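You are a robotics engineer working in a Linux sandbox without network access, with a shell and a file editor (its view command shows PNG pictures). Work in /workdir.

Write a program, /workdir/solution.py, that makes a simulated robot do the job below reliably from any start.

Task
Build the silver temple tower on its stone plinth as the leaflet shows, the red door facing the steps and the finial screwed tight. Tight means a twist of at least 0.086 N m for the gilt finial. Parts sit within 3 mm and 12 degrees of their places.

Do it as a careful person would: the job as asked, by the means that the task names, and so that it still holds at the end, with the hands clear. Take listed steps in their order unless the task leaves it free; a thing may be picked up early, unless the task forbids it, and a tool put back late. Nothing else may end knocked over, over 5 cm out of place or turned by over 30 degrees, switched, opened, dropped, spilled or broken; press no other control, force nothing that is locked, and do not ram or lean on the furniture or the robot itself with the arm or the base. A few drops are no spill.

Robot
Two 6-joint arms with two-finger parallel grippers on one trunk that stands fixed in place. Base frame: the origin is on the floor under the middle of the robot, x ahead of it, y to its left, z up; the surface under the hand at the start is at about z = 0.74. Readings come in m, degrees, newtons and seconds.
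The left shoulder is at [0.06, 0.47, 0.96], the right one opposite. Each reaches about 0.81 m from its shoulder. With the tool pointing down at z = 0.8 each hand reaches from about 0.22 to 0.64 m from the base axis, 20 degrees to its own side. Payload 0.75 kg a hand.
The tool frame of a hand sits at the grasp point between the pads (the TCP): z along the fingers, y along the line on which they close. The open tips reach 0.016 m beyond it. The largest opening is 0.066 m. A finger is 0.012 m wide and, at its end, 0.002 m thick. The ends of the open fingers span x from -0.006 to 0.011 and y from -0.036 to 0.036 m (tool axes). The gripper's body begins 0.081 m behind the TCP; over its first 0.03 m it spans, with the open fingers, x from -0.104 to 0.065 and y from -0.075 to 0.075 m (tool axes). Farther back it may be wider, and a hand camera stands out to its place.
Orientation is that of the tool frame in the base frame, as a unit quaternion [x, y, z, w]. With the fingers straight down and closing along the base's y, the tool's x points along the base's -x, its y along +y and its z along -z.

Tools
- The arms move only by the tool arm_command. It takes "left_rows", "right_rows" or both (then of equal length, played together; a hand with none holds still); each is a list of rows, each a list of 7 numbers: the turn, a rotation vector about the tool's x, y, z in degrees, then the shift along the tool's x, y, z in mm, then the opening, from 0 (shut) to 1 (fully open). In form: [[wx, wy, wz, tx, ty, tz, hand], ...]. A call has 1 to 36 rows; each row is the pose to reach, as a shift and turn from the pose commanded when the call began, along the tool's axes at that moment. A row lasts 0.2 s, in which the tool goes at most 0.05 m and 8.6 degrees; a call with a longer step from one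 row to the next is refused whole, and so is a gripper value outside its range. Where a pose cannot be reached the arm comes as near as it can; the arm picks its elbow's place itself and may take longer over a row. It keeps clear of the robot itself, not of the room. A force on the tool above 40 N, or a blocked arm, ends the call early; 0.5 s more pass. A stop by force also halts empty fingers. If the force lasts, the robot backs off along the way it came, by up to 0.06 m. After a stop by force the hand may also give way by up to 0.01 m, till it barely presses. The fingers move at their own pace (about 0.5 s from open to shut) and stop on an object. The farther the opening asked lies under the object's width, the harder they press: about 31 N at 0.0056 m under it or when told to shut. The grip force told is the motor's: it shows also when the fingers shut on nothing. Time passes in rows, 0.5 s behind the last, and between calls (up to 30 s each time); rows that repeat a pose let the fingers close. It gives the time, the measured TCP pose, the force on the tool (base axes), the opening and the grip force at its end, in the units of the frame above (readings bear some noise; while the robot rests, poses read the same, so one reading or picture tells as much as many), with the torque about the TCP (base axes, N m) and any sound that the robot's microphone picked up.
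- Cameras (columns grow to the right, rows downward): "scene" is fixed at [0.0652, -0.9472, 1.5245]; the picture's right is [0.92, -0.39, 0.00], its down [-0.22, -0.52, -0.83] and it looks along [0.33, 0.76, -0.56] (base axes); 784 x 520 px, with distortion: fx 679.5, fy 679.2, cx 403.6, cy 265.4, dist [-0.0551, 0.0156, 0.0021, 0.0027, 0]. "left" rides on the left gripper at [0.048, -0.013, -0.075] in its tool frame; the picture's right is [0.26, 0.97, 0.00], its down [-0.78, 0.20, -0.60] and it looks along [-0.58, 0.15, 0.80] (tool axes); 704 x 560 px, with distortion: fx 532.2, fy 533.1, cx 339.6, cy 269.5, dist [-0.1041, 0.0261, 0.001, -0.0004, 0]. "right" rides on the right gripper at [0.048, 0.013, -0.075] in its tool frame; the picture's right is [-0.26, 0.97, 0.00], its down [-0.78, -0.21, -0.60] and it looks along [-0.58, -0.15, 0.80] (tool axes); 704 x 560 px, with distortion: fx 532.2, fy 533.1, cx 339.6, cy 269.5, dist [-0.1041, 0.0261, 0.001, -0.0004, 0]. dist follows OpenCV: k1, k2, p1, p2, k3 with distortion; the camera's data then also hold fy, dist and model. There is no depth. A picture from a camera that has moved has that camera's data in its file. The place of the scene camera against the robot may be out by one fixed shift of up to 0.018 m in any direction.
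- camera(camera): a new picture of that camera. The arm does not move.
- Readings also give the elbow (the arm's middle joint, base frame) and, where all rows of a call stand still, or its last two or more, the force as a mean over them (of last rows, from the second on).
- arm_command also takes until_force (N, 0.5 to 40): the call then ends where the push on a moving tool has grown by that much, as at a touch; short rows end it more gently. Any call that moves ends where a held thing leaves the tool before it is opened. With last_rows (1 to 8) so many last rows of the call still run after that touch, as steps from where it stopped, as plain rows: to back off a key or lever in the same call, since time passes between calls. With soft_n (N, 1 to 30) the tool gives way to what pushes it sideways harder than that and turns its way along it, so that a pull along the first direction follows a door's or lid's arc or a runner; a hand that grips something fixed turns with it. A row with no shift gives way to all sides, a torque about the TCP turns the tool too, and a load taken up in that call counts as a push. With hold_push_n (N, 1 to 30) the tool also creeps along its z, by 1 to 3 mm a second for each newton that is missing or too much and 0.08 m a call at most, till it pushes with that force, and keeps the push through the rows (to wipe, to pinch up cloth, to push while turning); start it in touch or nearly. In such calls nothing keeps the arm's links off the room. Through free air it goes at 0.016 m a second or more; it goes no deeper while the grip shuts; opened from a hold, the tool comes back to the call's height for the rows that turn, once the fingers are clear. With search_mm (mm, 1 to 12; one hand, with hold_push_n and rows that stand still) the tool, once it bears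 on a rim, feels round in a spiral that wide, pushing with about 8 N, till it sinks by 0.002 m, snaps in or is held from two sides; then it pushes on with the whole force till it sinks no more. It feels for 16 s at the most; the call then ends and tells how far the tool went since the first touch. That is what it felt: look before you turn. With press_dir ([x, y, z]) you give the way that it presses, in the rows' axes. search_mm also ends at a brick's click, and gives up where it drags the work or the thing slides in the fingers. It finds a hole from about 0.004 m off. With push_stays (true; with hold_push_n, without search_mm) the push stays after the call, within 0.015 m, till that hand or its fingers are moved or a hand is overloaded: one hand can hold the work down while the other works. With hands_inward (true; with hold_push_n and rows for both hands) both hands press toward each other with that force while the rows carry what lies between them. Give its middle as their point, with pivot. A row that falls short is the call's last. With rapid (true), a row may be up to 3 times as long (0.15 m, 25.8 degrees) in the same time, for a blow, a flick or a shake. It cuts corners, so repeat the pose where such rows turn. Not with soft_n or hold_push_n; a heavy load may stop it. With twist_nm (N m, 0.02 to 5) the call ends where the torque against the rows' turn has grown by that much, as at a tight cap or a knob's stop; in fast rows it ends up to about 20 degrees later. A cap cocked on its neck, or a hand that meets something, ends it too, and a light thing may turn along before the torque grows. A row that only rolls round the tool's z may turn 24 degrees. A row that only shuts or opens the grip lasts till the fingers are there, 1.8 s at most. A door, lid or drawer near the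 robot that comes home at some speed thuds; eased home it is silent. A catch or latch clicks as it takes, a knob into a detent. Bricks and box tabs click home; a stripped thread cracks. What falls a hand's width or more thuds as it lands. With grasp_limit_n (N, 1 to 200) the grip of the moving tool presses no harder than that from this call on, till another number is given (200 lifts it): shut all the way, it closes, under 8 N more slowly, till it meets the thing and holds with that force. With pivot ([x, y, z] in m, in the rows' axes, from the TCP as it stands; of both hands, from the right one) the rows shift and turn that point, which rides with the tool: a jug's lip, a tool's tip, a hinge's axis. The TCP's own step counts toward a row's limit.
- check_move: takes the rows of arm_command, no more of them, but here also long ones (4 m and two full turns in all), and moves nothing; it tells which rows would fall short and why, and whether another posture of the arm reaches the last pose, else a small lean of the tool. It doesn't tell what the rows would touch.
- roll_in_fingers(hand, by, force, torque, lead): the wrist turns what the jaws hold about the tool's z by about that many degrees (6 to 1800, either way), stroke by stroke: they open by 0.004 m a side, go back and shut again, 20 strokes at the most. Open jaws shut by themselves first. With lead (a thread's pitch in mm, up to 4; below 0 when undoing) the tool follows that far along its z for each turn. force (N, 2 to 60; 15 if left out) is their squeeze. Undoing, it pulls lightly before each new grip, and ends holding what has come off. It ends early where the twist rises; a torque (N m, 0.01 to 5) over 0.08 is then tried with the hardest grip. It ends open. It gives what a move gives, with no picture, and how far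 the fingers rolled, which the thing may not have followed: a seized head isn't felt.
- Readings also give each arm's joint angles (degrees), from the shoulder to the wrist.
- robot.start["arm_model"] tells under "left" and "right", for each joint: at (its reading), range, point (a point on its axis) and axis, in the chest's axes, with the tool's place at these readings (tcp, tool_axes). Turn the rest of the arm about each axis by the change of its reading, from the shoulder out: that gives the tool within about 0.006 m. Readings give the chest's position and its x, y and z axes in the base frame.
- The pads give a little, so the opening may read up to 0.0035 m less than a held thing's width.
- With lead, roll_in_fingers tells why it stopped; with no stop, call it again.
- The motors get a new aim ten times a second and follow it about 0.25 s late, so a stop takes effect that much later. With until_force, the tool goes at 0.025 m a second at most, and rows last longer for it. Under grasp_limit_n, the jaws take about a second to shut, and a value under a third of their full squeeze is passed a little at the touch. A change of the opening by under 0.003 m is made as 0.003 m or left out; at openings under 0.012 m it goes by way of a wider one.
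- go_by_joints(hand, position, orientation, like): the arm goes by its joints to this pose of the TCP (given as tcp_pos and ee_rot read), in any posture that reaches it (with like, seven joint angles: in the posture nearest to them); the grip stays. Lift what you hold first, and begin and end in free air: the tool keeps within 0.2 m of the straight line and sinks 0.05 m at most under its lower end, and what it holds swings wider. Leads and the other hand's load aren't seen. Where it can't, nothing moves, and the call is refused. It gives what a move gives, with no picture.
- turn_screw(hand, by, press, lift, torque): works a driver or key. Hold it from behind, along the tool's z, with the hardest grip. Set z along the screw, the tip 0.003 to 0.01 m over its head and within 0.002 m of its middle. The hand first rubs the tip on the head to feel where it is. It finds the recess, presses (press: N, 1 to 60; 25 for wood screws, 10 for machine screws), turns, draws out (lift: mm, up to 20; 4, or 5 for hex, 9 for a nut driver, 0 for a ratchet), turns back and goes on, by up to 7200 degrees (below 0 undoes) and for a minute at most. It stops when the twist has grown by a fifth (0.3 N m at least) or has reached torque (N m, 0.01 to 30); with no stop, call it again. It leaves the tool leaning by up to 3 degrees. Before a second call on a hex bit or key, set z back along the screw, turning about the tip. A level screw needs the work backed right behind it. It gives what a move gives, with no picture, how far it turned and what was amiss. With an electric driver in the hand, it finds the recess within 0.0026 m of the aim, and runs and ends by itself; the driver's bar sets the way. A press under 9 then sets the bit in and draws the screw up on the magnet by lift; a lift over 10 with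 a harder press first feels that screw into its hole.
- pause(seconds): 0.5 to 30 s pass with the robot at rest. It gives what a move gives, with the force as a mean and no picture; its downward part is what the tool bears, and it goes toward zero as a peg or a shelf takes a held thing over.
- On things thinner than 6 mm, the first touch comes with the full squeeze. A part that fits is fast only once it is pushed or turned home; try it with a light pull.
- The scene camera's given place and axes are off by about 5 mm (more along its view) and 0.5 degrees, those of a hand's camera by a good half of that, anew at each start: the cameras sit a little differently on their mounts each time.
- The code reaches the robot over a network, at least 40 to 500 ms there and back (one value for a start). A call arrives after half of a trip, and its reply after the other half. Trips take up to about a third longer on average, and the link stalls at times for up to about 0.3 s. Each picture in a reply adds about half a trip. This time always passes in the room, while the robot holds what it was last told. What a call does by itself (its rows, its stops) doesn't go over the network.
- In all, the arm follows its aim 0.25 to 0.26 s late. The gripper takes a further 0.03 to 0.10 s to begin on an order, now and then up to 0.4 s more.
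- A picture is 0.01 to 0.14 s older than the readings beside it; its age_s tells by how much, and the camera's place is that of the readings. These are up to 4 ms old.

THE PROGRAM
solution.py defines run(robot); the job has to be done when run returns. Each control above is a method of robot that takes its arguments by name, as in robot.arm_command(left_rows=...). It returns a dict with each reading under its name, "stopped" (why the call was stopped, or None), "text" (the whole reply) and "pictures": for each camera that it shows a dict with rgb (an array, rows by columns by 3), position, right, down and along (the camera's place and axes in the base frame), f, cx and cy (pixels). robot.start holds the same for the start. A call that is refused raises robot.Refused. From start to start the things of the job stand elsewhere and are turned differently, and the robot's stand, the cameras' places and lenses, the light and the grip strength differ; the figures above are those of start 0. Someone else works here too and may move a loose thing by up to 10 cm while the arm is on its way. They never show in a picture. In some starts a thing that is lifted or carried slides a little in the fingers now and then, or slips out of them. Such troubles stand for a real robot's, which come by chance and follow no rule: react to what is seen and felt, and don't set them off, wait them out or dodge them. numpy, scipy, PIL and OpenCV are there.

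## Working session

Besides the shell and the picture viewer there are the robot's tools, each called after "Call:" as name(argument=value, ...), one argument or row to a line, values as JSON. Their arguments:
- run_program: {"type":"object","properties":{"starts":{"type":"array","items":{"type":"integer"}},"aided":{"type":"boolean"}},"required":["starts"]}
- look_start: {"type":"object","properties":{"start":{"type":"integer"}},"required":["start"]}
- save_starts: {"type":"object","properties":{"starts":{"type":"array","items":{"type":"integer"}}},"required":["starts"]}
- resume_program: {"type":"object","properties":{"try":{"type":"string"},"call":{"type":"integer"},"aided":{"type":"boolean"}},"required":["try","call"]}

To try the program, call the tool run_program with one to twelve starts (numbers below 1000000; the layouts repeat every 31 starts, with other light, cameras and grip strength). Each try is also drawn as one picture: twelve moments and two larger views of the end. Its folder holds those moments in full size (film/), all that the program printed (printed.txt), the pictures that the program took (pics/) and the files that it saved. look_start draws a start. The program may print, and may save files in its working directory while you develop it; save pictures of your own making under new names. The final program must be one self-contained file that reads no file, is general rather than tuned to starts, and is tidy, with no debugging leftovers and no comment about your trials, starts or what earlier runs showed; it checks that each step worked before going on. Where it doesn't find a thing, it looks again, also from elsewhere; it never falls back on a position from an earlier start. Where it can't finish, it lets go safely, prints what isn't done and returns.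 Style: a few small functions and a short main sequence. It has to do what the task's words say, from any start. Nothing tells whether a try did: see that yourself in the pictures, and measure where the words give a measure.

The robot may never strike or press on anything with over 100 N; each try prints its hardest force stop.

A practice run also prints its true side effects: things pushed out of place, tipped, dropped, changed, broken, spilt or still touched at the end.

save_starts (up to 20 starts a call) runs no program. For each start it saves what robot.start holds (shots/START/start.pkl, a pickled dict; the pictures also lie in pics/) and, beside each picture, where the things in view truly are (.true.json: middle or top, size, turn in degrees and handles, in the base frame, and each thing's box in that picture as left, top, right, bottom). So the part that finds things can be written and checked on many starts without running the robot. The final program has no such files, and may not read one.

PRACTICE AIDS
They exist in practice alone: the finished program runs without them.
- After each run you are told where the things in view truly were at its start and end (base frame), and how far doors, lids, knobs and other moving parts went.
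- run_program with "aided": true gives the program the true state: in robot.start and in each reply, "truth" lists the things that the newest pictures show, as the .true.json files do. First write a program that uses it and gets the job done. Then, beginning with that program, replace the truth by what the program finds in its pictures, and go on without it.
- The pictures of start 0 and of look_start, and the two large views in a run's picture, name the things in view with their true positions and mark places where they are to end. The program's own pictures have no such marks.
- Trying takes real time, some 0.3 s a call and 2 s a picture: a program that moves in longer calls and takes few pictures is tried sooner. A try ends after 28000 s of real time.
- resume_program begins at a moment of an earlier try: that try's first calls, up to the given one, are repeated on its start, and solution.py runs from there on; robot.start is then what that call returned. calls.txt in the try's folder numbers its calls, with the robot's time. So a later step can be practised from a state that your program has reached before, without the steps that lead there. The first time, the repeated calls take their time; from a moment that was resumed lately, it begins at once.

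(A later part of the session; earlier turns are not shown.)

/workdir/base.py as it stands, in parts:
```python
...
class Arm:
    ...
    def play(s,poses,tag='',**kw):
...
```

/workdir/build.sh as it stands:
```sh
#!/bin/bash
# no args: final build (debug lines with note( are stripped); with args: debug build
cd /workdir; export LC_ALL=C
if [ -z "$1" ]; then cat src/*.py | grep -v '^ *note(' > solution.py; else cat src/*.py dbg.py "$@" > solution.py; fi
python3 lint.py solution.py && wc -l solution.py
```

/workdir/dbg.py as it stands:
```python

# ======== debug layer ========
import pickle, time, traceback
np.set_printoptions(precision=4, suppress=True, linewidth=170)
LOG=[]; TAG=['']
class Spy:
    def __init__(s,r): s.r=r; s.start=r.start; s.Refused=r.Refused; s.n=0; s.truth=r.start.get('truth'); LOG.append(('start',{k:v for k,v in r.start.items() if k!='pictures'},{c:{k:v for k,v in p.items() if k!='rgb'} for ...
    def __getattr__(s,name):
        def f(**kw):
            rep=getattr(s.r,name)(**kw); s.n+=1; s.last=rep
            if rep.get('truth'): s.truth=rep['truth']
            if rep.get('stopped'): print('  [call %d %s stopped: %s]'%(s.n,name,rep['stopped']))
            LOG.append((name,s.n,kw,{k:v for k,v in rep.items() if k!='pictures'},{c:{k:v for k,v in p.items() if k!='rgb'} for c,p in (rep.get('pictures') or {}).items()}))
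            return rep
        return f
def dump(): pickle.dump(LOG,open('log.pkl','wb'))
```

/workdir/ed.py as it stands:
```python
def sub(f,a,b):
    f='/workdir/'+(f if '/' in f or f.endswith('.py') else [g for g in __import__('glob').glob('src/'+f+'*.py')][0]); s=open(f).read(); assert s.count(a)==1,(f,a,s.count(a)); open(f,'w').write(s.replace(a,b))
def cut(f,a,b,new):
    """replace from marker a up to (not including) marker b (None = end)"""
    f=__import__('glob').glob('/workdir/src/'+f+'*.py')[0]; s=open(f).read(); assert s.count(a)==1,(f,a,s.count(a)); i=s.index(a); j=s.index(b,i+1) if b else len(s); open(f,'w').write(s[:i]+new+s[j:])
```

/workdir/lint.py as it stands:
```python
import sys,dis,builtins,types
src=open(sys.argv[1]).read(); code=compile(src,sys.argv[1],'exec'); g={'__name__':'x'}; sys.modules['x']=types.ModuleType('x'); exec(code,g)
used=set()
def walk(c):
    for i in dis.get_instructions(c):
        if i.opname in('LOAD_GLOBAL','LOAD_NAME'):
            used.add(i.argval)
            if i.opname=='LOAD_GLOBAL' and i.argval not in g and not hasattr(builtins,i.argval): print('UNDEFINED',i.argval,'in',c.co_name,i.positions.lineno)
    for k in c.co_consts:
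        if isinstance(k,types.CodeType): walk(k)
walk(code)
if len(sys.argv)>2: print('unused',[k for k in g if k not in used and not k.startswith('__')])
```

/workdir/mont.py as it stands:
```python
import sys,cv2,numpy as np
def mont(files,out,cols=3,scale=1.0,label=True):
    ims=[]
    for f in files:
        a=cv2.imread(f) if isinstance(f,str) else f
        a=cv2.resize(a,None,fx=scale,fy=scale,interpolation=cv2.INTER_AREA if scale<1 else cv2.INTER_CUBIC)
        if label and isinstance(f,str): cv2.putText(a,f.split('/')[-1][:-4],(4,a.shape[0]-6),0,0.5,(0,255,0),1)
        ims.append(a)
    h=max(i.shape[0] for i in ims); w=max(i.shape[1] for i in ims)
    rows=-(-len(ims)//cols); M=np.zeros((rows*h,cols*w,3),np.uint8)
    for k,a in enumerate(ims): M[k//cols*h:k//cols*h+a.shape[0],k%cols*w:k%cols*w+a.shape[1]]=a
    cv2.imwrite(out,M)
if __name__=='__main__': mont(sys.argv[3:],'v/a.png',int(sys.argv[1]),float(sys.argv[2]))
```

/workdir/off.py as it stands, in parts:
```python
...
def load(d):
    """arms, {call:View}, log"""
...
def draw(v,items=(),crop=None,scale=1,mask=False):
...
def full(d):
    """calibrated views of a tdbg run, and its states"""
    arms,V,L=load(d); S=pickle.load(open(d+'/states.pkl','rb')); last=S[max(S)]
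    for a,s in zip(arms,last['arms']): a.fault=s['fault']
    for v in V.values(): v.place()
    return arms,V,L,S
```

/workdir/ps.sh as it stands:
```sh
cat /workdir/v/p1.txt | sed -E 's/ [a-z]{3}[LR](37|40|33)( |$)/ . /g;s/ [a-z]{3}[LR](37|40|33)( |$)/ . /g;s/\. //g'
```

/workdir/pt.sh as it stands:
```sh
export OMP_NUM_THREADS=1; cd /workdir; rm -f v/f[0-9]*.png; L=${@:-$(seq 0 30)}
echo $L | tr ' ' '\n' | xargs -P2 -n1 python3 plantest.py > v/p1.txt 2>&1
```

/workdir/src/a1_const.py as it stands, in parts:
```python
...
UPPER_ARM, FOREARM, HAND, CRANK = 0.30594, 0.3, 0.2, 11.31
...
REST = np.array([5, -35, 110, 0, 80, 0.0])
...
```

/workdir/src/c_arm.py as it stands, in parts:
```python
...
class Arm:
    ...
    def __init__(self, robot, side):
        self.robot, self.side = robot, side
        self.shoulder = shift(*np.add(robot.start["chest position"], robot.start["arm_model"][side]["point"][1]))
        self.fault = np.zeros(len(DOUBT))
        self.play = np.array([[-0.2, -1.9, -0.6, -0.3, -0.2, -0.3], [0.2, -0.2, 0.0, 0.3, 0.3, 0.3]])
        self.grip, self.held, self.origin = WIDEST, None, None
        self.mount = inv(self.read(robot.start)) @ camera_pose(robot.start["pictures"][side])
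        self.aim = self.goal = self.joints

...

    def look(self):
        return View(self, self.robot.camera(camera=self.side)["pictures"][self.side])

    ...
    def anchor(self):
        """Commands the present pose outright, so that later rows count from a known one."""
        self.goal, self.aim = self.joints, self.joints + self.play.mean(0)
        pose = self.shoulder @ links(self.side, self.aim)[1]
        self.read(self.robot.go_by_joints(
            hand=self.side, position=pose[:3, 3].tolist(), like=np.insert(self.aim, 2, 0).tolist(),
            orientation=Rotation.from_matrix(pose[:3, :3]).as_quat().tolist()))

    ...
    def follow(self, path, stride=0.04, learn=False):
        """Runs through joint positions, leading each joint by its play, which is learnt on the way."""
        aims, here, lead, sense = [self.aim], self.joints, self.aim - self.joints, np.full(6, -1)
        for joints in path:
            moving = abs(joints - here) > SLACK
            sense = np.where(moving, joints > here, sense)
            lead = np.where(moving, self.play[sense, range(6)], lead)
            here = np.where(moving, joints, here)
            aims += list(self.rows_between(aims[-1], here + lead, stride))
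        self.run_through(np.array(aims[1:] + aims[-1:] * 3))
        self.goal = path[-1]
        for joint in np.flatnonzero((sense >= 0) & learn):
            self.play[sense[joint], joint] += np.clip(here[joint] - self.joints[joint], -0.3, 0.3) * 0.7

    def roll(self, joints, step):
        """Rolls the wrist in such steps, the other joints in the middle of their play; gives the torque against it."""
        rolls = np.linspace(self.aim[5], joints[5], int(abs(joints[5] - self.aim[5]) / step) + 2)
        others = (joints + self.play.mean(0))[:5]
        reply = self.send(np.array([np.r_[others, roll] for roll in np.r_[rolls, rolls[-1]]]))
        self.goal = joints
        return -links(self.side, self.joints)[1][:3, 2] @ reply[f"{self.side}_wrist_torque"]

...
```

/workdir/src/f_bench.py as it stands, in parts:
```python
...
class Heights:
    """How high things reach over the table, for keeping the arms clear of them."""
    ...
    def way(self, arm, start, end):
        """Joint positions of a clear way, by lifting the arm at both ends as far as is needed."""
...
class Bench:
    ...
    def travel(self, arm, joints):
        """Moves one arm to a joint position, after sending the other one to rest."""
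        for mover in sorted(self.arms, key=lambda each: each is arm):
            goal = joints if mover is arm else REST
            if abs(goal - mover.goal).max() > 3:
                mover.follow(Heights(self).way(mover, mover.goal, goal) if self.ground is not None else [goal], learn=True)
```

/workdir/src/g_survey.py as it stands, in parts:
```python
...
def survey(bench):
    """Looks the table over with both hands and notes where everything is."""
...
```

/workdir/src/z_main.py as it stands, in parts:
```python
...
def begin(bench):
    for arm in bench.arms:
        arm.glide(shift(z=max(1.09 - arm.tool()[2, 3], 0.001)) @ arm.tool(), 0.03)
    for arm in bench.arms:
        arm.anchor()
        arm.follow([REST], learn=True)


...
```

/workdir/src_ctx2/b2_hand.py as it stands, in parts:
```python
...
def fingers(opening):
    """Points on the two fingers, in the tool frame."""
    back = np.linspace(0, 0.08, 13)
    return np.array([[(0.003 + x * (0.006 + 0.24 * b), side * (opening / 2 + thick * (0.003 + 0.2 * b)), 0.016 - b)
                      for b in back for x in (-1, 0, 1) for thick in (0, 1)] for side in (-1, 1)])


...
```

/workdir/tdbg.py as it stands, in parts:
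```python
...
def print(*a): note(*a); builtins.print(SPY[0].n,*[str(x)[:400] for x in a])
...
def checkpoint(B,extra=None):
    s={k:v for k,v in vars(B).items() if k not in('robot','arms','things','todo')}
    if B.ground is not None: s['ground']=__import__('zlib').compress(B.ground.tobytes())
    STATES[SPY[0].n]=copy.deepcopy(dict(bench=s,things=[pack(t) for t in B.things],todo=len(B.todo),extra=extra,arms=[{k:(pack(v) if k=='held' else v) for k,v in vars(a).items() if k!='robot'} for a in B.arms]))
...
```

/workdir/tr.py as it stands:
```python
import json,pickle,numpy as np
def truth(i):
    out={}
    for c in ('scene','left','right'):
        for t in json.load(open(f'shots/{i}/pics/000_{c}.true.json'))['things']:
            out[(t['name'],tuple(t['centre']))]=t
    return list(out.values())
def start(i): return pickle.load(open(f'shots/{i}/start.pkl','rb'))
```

```bash
cd /workdir; cp -r src src_025; cat > /tmp/e.py <<'E'
from ed import *
sub('b2',"""    return np.array([[(0.003 + x * (0.006 + 0.24 * b), side * (opening / 2 + thick * (0.003 + 0.2 * b)), 0.016 - b)
                      for b in back for x in (-1, 0, 1) for thick in (0, 1)] for side in (-1, 1)])""",
"""    return np.array([[(0.003 + x * (0.006 + 0.21 * b), side * (opening / 2 + y), 0.016 - b)
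                      for b in back for x in (-1, 0, 1) for y in (0.09 * b, 0.003 + 0.43 * b)] for side in (-1, 1)])""")
sub('c_arm',"""        self.play = np.array([[-0.2, -1.9, -0.6, -0.3, -0.2, -0.3], [0.2, -0.2, 0.0, 0.3, 0.3, 0.3]])
""","""        self.learnt = np.zeros((2, 6))
""")
sub('c_arm',"""    def look(self):""",'''    def play(self, joints):
        """By how much the command has to lead each joint, going down and going up; load widens it."""
        upper, fore = np.sin(np.radians([joints[1] + CRANK, joints[1] + joints[2]]))
        return self.learnt + [[-0.13, -0.8 - 1.6 * upper - 0.75 * fore, -0.15 - 0.62 * fore, -0.18, -0.18, -0.15],
                              [0.13, 0.25 - 0.48 * upper - 0.2 * fore, 0.25 - 0.28 * fore, 0.18, 0.18, 0.15]]

    def look(self):''')
sub('c_arm',"self.joints + self.play.mean(0)","self.joints + self.play(self.joints).mean(0)")
sub('c_arm',"lead = np.where(moving, self.play[sense, range(6)], lead)","lead = np.where(moving, self.play(joints)[sense, range(6)], lead)")
sub('c_arm',"self.play[sense[joint], joint] += np.clip(here[joint] - self.joints[joint], -0.3, 0.3) * 0.7","self.learnt[sense[joint], joint] += np.clip(here[joint] - self.joints[joint], -0.3, 0.3) * 0.6")
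sub('c_arm',"(joints + self.play.mean(0))[:5]","(joints + self.play(joints).mean(0))[:5]")
sub('f_bench',"""                mover.follow(Heights(self).way(mover, mover.goal, goal) if self.ground is not None else [goal], learn=True)""",
"""                mover.learnt /= 2
                mover.follow([goal] if self.ground is None else Heights(self).way(mover, mover.goal, goal))""")
sub('z_main',"arm.follow([REST], learn=True)","arm.follow([REST])")
E
python3 /tmp/e.py; cat > /tmp/a.py <<'E'
import sys; sys.path.insert(0,'/workdir')
from off import *
arms,V,L,S=full('runs/025_start128')
ks=[66,77,136,189,854,112]
ims=[cv2.resize(draw(V[k],mask=True),None,fx=.7,fy=.7) for k in ks]
cv2.imwrite('v/a.png',np.vstack([np.hstack(ims[:3]),np.hstack(ims[3:])]))
E
PYTHONPATH=/workdir python3 /tmp/a.py
```

```text
Traceback (most recent call last):
  File "/tmp/a.py", line 2, in <module>
    from off import *
  File "/workdir/off.py", line 3, in <module>
    import numpy as np,cv2
ModuleNotFoundError: No module named 'cv2'
```

```bash
cd /workdir; echo "PP=$PYTHONPATH"; python3 /tmp/a.py
```

```text
(no output)
```

View /workdir/v/a.png

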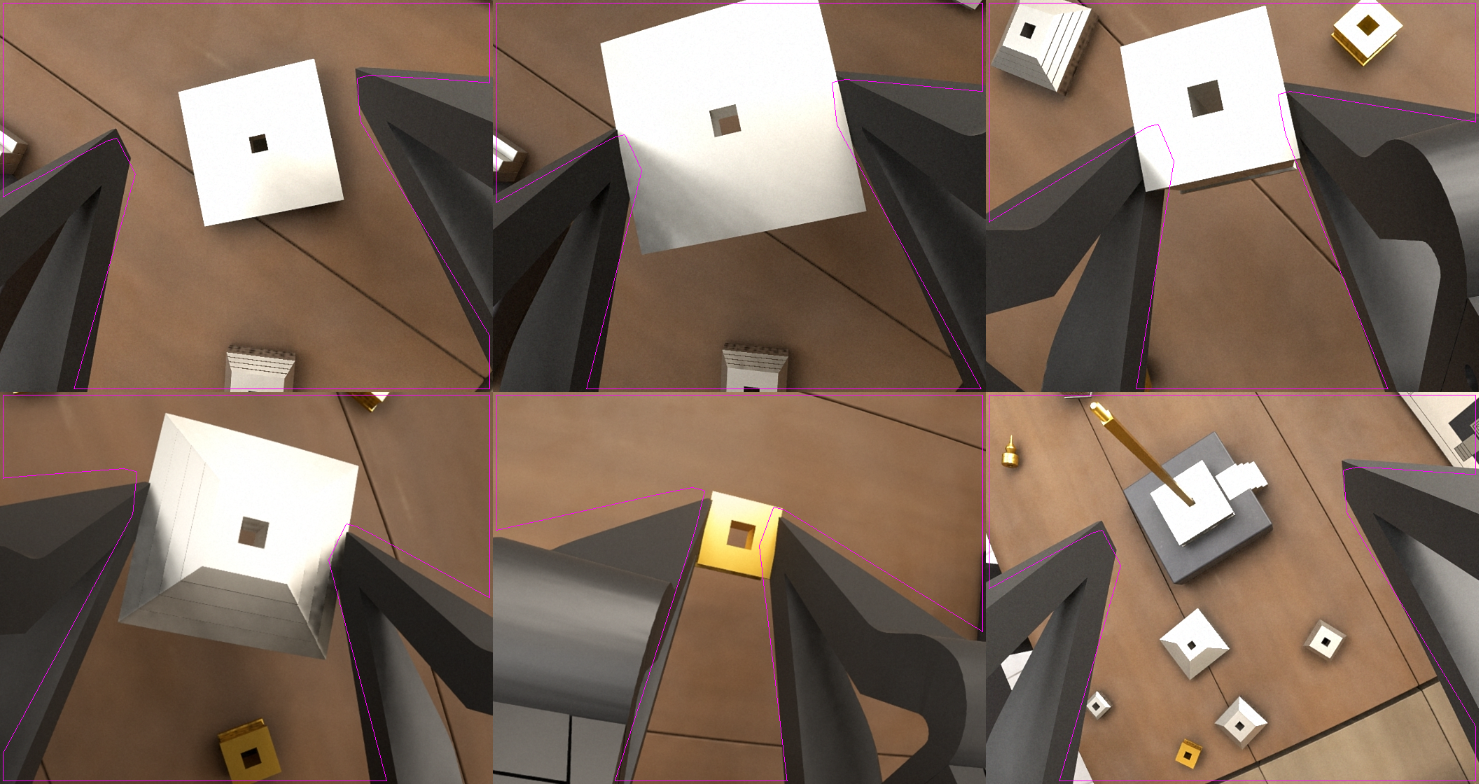

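```bash
cd /workdir; python3 - <<'E'
import pickle,glob,re,collections
C=collections.Counter(); ex={}
for d in sorted(glob.glob('runs/025*')):
    L=pickle.load(open(d+'/log.pkl','rb'))
    for l in L[1:]:
        if l[0]!='camera':
            for line in l[3]['text'].split('\n'):
                if re.match(r'(left_|right_|time_s|chest)',line): continue
                k=re.sub(r'-?\d+\.?\d*','#',line)[:200]; C[k]+=1; ex.setdefault(k,(d[-3:],l[1],line[:330]))
for k,n in C.most_common(30): print(n,ex[k])
print(L[5][3].keys())
E
time bash pt.sh; bash ps.sh
```

```text
5714 ('125', 1, "left joints allow a turn about the tool's z of: [200.0, -140.0]")
3933 ('125', 2, "right joints allow a turn about the tool's z of: [110.0, -230.0]")
1168 ('128', 872, 'stops so far: 1, the hardest at 40 N')
8 ('133', 142, "left hand out of reach, approached as far as the arm can: row 4 (row 4: the arm would meet the robot's body; short by 0.004 m and 0.0 degrees)")
7 ('129', 85, 'stopped in row 3 (right hand): the force on the tool passed its limit at 40 N (the readings are from after the stop); the commanded pose is now the measured one')
2 ('128', 872, 'stopped in row 4 (left hand): the force on the tool passed its limit at 40 N (the readings are from after the stop); the commanded pose is now the measured one')
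1 ('128', 488, 'stopped in row 16 (left hand): the held thing left the tool; the commanded pose is now the measured one')
1 ('129', 768, "right hand out of reach, approached as far as the arm can: row 1 (row 1: the arm would meet the robot's body; short by 0.006 m and 0.0 degrees)")
1 ('129', 809, 'heard: thud, thud')
1 ('131', 347, 'heard: thud')
1 ('131', 347, 'stopped in row 16 (right hand): the held thing left the tool; the commanded pose is now the measured one')
dict_keys(['stopped', 'text', 'time_s', 'left_tcp_pos', 'left_ee_rot', 'left_force', 'left_wrist_torque', 'left_opening', 'left_grasp_force', 'left_joint angles', 'left_elbow', 'right_tcp_pos', 'right_ee_rot', 'right_force', 'right_wrist_torque', 'right_opening', 'right_grasp_force', 'right_joint angles', 'right_elbow', 'chest position', 'chest axes', 'truth'])
1 9s relays 2 [[-0.04  0.02] r 0] spaL0* finL42* finL0
0 10s relays 3 [[-0.02  0.02] r 0] spaL15* finR15* finR46* finL0
3 8s relays 3 [[-0.04 -0.04] r 0] shrL15* finL15* finL42* finR0
4 6s relays 1 [[-0.06 -0.05] r 0] finL42* finR0
2 19s relays 4 [[0.01 0.02] l 0] shrL15* spaL20* finR15* finR42* finL0
5 9s relays 2 [[-0.06  0.02] l 0] shrL40* finR46* finL0
6 11s relays 4 [[-0.01  0.01] l 1] spaL15* [[-0.01  0.01] l 0] widL15* spaL15* finL46* finL0
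8 8s relays 3 shrL40* widR0* finL42* finR0
7 16s relays 11 [[-0.02 -0.02] r 0] terL15* shrL15* widL15* widR15* spaL15* medL48s-12* narR15* spaL15* narL15* croR15* finL42* finR0
9 10s relays 3 medL15* finR40s24* finR42* finL0
10 14s relays 2 [[-0.02  0.01] l 0] finR30s24* finR42* finR0
11 11s relays 6 [[-0.08  0.12] l 2] widL15* [[-0.08  0.12] l 1] narL15* [[-0.08  0.12] l 0] terR15* shrL15* finL15* finL42* finL0
12 9s relays 3 [[-0.05  0.01] l 0] widR15* croR15* finL42* finL0
13 14s relays 7 [[-0.01  0.01] l 0] terR15* spaL15* widR15* spaR15* narR15* croR40* finL42* finL0
14 11s relays 4 [[-0.02  0.05] l 0] shrL15* spaL40s24* narL0* finL42* finL0
15 9s relays 3 spaL15* spaL48s-12* finL46* finL0
16 16s relays 8 [[-0.08  0.11] l 1] narL15* [[-0.08  0.11] l 0] terR15* shrR15* medR15* spaR20* narR15* spaR15* finL42* finL0
17 8s relays 2 spaR30s-24* finL42* finR0
   diag [0.58 0.28 0.75]  left:0 right:0
19 21s relays 1 [[-0.04 -0.01] l 0] shrL15* FAIL Mishap('the widest roof cannot be taken where it is')
   diag [ 0.24 -0.34  0.75]  left:0 right:0
18 34s relays 1 [[-0.04 -0.02] l 0] shrL15* FAIL Mishap('the wide roof cannot be taken where it is')
20 12s relays 6 terR15* narR15* narR15* croR15* finL30s-12* finL42* finL0
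21 8s relays 2 [[-0.06 -0.06] l 0] narL48s-24* finL46* finR0
   diag [ 0.62 -0.02  0.75]  left:0 right:0
23 42s relays 0 FAIL Mishap('the spacer cannot be taken where it is')
   diag [0.66 0.19 0.75]  left:0 right:0
22 64s relays 2 [[-0.02  0.01] l 0] shrR15* spaL20* FAIL Mishap('the spacer cannot be taken where it is')
25 15s relays 9 [[-0.04  0.09] l 1] widL15* [[-0.04  0.09] l 0] terR15* shrL15* spaR30* narR15* spaR15* croR15* finL15* finL46* finL0
26 7s relays 2 [[-0.04  0.08] l 0] croR48s12* finL42* finL0
27 10s relays 5 [[-0.14 -0.06] r 1] widR15* [[-0.14 -0.06] r 0] shrL20* spaR15* finR46* finR42* finR0
28 6s relays 2 widL20* finR42* finL0
29 12s relays 8 [[-0.04 -0.08] r 0] shrL15* widL15* spaL15* widL40* medL15* spaL15* finL15* finR42* finR0
30 12s relays 5 [[-0.06  0.02] l 1] narL15* [[-0.06  0.02] l 0] spaL30s-12* narL15* finR15* finR42* finL0
   diag [ 0.21 -0.24  0.75]  left:0 right:0
24 89s relays 2 [[-0.04  0.01] l 1] medL15* shrL15* FAIL Mishap('the wide roof cannot be taken where it is')
real	4m38.834s
user	8m53.165s
sys	0m6.757s
```

```bash
cd /workdir; ls ground; python3 mont.py 3 1 v/f18.png v/f19.png v/f22.png v/f23.png v/f24.png; python3 - <<'E'
from tr import truth
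for i in (18,19,22,23,24):
    print(i,[(t['name'][-14:],[round(x,3) for x in t['centre'][:2]],round(t['yaw'])) for t in truth(i) if abs(t['centre'][1])<.6 and not any(k in t['name'] for k in('xx',))])
E
```

```text
0.npy
11.npy
16.npy
20.npy
24.npy
27.npy
30.npy
9.npy
18 [('stone plinth', [0.446, -0.055], -97), ('silver terrace', [0.207, -0.128], -110), ('er shrine room', [0.369, 0.083], 105), ('st silver roof', [0.369, 0.277], 61), ('gilt spacer', [0.307, -0.064], 28), ('de silver roof', [0.244, -0.341], -3), ('gilt spacer', [0.478, 0.249], -6), ('um silver roof', [0.423, 0.181], 64), ('gilt spacer', [0.38, -0.184], 140), ('ow silver roof', [0.221, -0.025], 180), ('gilt spacer', [0.291, -0.011], 174), ('st silver roof', [0.305, -0.254], -108), ('er crown block', [0.561, -0.058], 60), ('gilt finial', [0.253, 0.048], -62), ('steel roller', [0.41, 0.475], -2), ('all brass gear', [0.307, 0.445], -90)]
19 [('stone plinth', [0.444, -0.049], -174), ('silver terrace', [0.22, -0.023], 92), ('er shrine room', [0.307, 0.131], -144), ('st silver roof', [0.577, 0.283], 125), ('gilt spacer', [0.372, 0.184], -157), ('de silver roof', [0.379, 0.07], 98), ('gilt spacer', [0.31, -0.045], -17), ('um silver roof', [0.464, 0.259], -57), ('gilt spacer', [0.356, -0.18], -162), ('ow silver roof', [0.258, -0.181], 13), ('gilt spacer', [0.358, 0.332], -174), ('st silver roof', [0.448, -0.166], 166), ('er crown block', [0.216, 0.072], 144), ('gilt finial', [0.273, 0.216], -118), ('low calico mop', [0.275, -0.355], -90), ('d polish stick', [0.209, -0.37], -100)]
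22 [('stone plinth', [0.419, 0.052], -98), ('silver terrace', [0.454, -0.132], -24), ('er shrine room', [0.569, -0.202], 74), ('st silver roof', [0.435, 0.258], -143), ('gilt spacer', [0.544, 0.132], 49), ('de silver roof', [0.451, -0.311], -58), ('gilt spacer', [0.662, 0.189], 55), ('um silver roof', [0.414, 0.17], -78), ('gilt spacer', [0.374, -0.151], 62), ('ow silver roof', [0.503, -0.231], 68), ('gilt spacer', [0.27, 0.009], -99), ('st silver roof', [0.613, -0.033], -103), ('er crown block', [0.593, -0.084], -9), ('gilt finial', [0.261, -0.105], 130), ('all brass gear', [0.357, 0.445], -90), ('steel roller', [0.46, 0.475], -2)]
23 [('stone plinth', [0.41, -0.05], 83), ('silver terrace', [0.488, 0.111], -135), ('er shrine room', [0.455, 0.237], -64), ('st silver roof', [0.365, 0.289], 172), ('gilt spacer', [0.383, 0.056], 156), ('de silver roof', [0.534, -0.276], -136), ('gilt spacer', [0.629, 0.25], -50), ('um silver roof', [0.294, 0.108], 2), ('gilt spacer', [0.23, -0.006], -167), ('ow silver roof', [0.324, -0.274], -68), ('gilt spacer', [0.62, -0.019], -12), ('st silver roof', [0.493, -0.208], 176), ('er crown block', [0.331, -0.161], 145), ('gilt finial', [0.407, -0.172], 137), ('all brass gear', [0.357, 0.445], -90), ('steel roller', [0.46, 0.475], -2)]
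24 [('stone plinth', [0.34, 0.036], -92), ('silver terrace', [0.391, -0.099], 20), ('er shrine room', [0.208, 0.34], 4), ('st silver roof', [0.466, 0.183], -14), ('gilt spacer', [0.209, 0.141], -26), ('de silver roof', [0.208, -0.237], -112), ('gilt spacer', [0.278, 0.178], -102), ('um silver roof', [0.202, 0.083], 3), ('gilt spacer', [0.515, -0.035], -37), ('ow silver roof', [0.394, -0.18], 147), ('gilt spacer', [0.185, -0.089], -169), ('st silver roof', [0.463, 0.003], -36), ('er crown block', [0.251, -0.129], -162), ('gilt finial', [0.458, 0.292], -67), ('low calico mop', [0.275, -0.305], -90), ('d polish stick', [0.209, -0.32], -100)]
```

View /workdir/v/a.png

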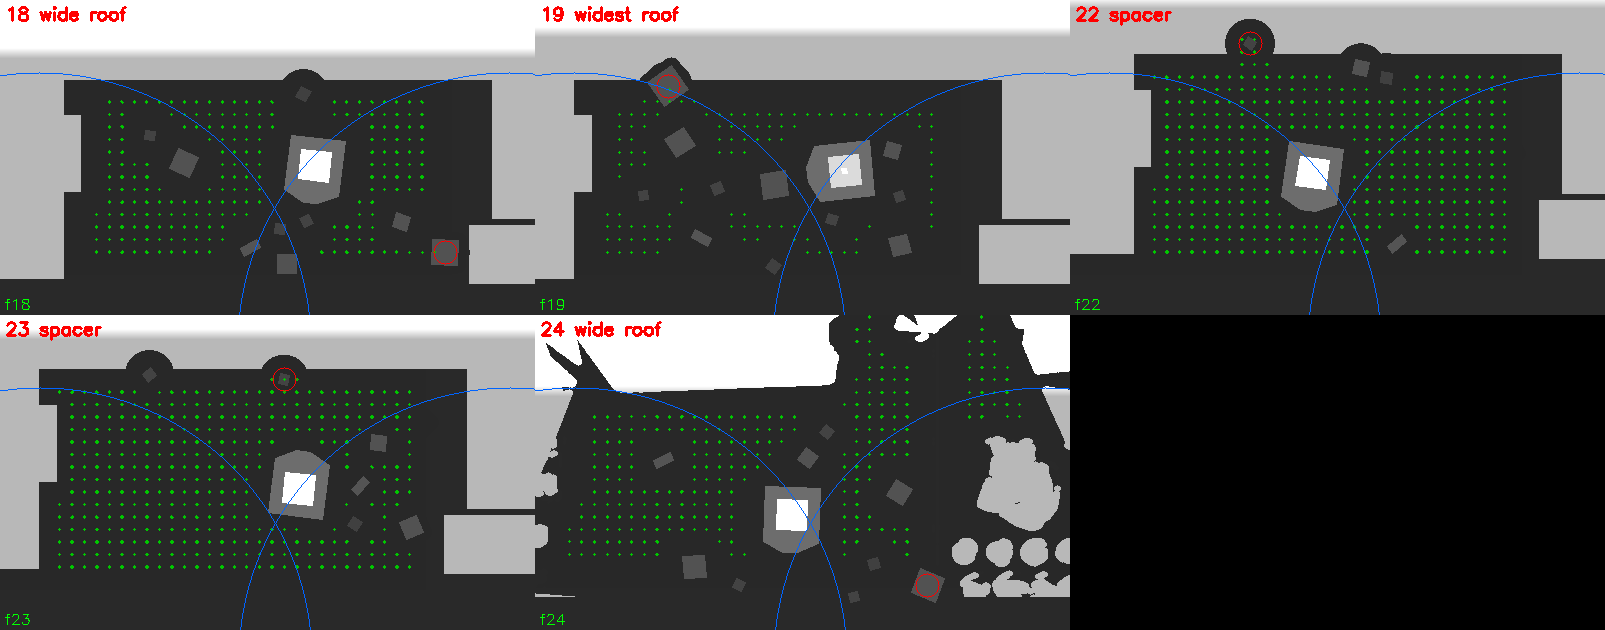

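```bash
cd /workdir; cat > x7.py <<'E'
def work(B): survey(B); checkpoint(B)
def withdraw(B): pass
E
./build.sh tdbg.py x7.py
```

```text
UNDEFINED resumed in run 1382
1387 solution.py
```

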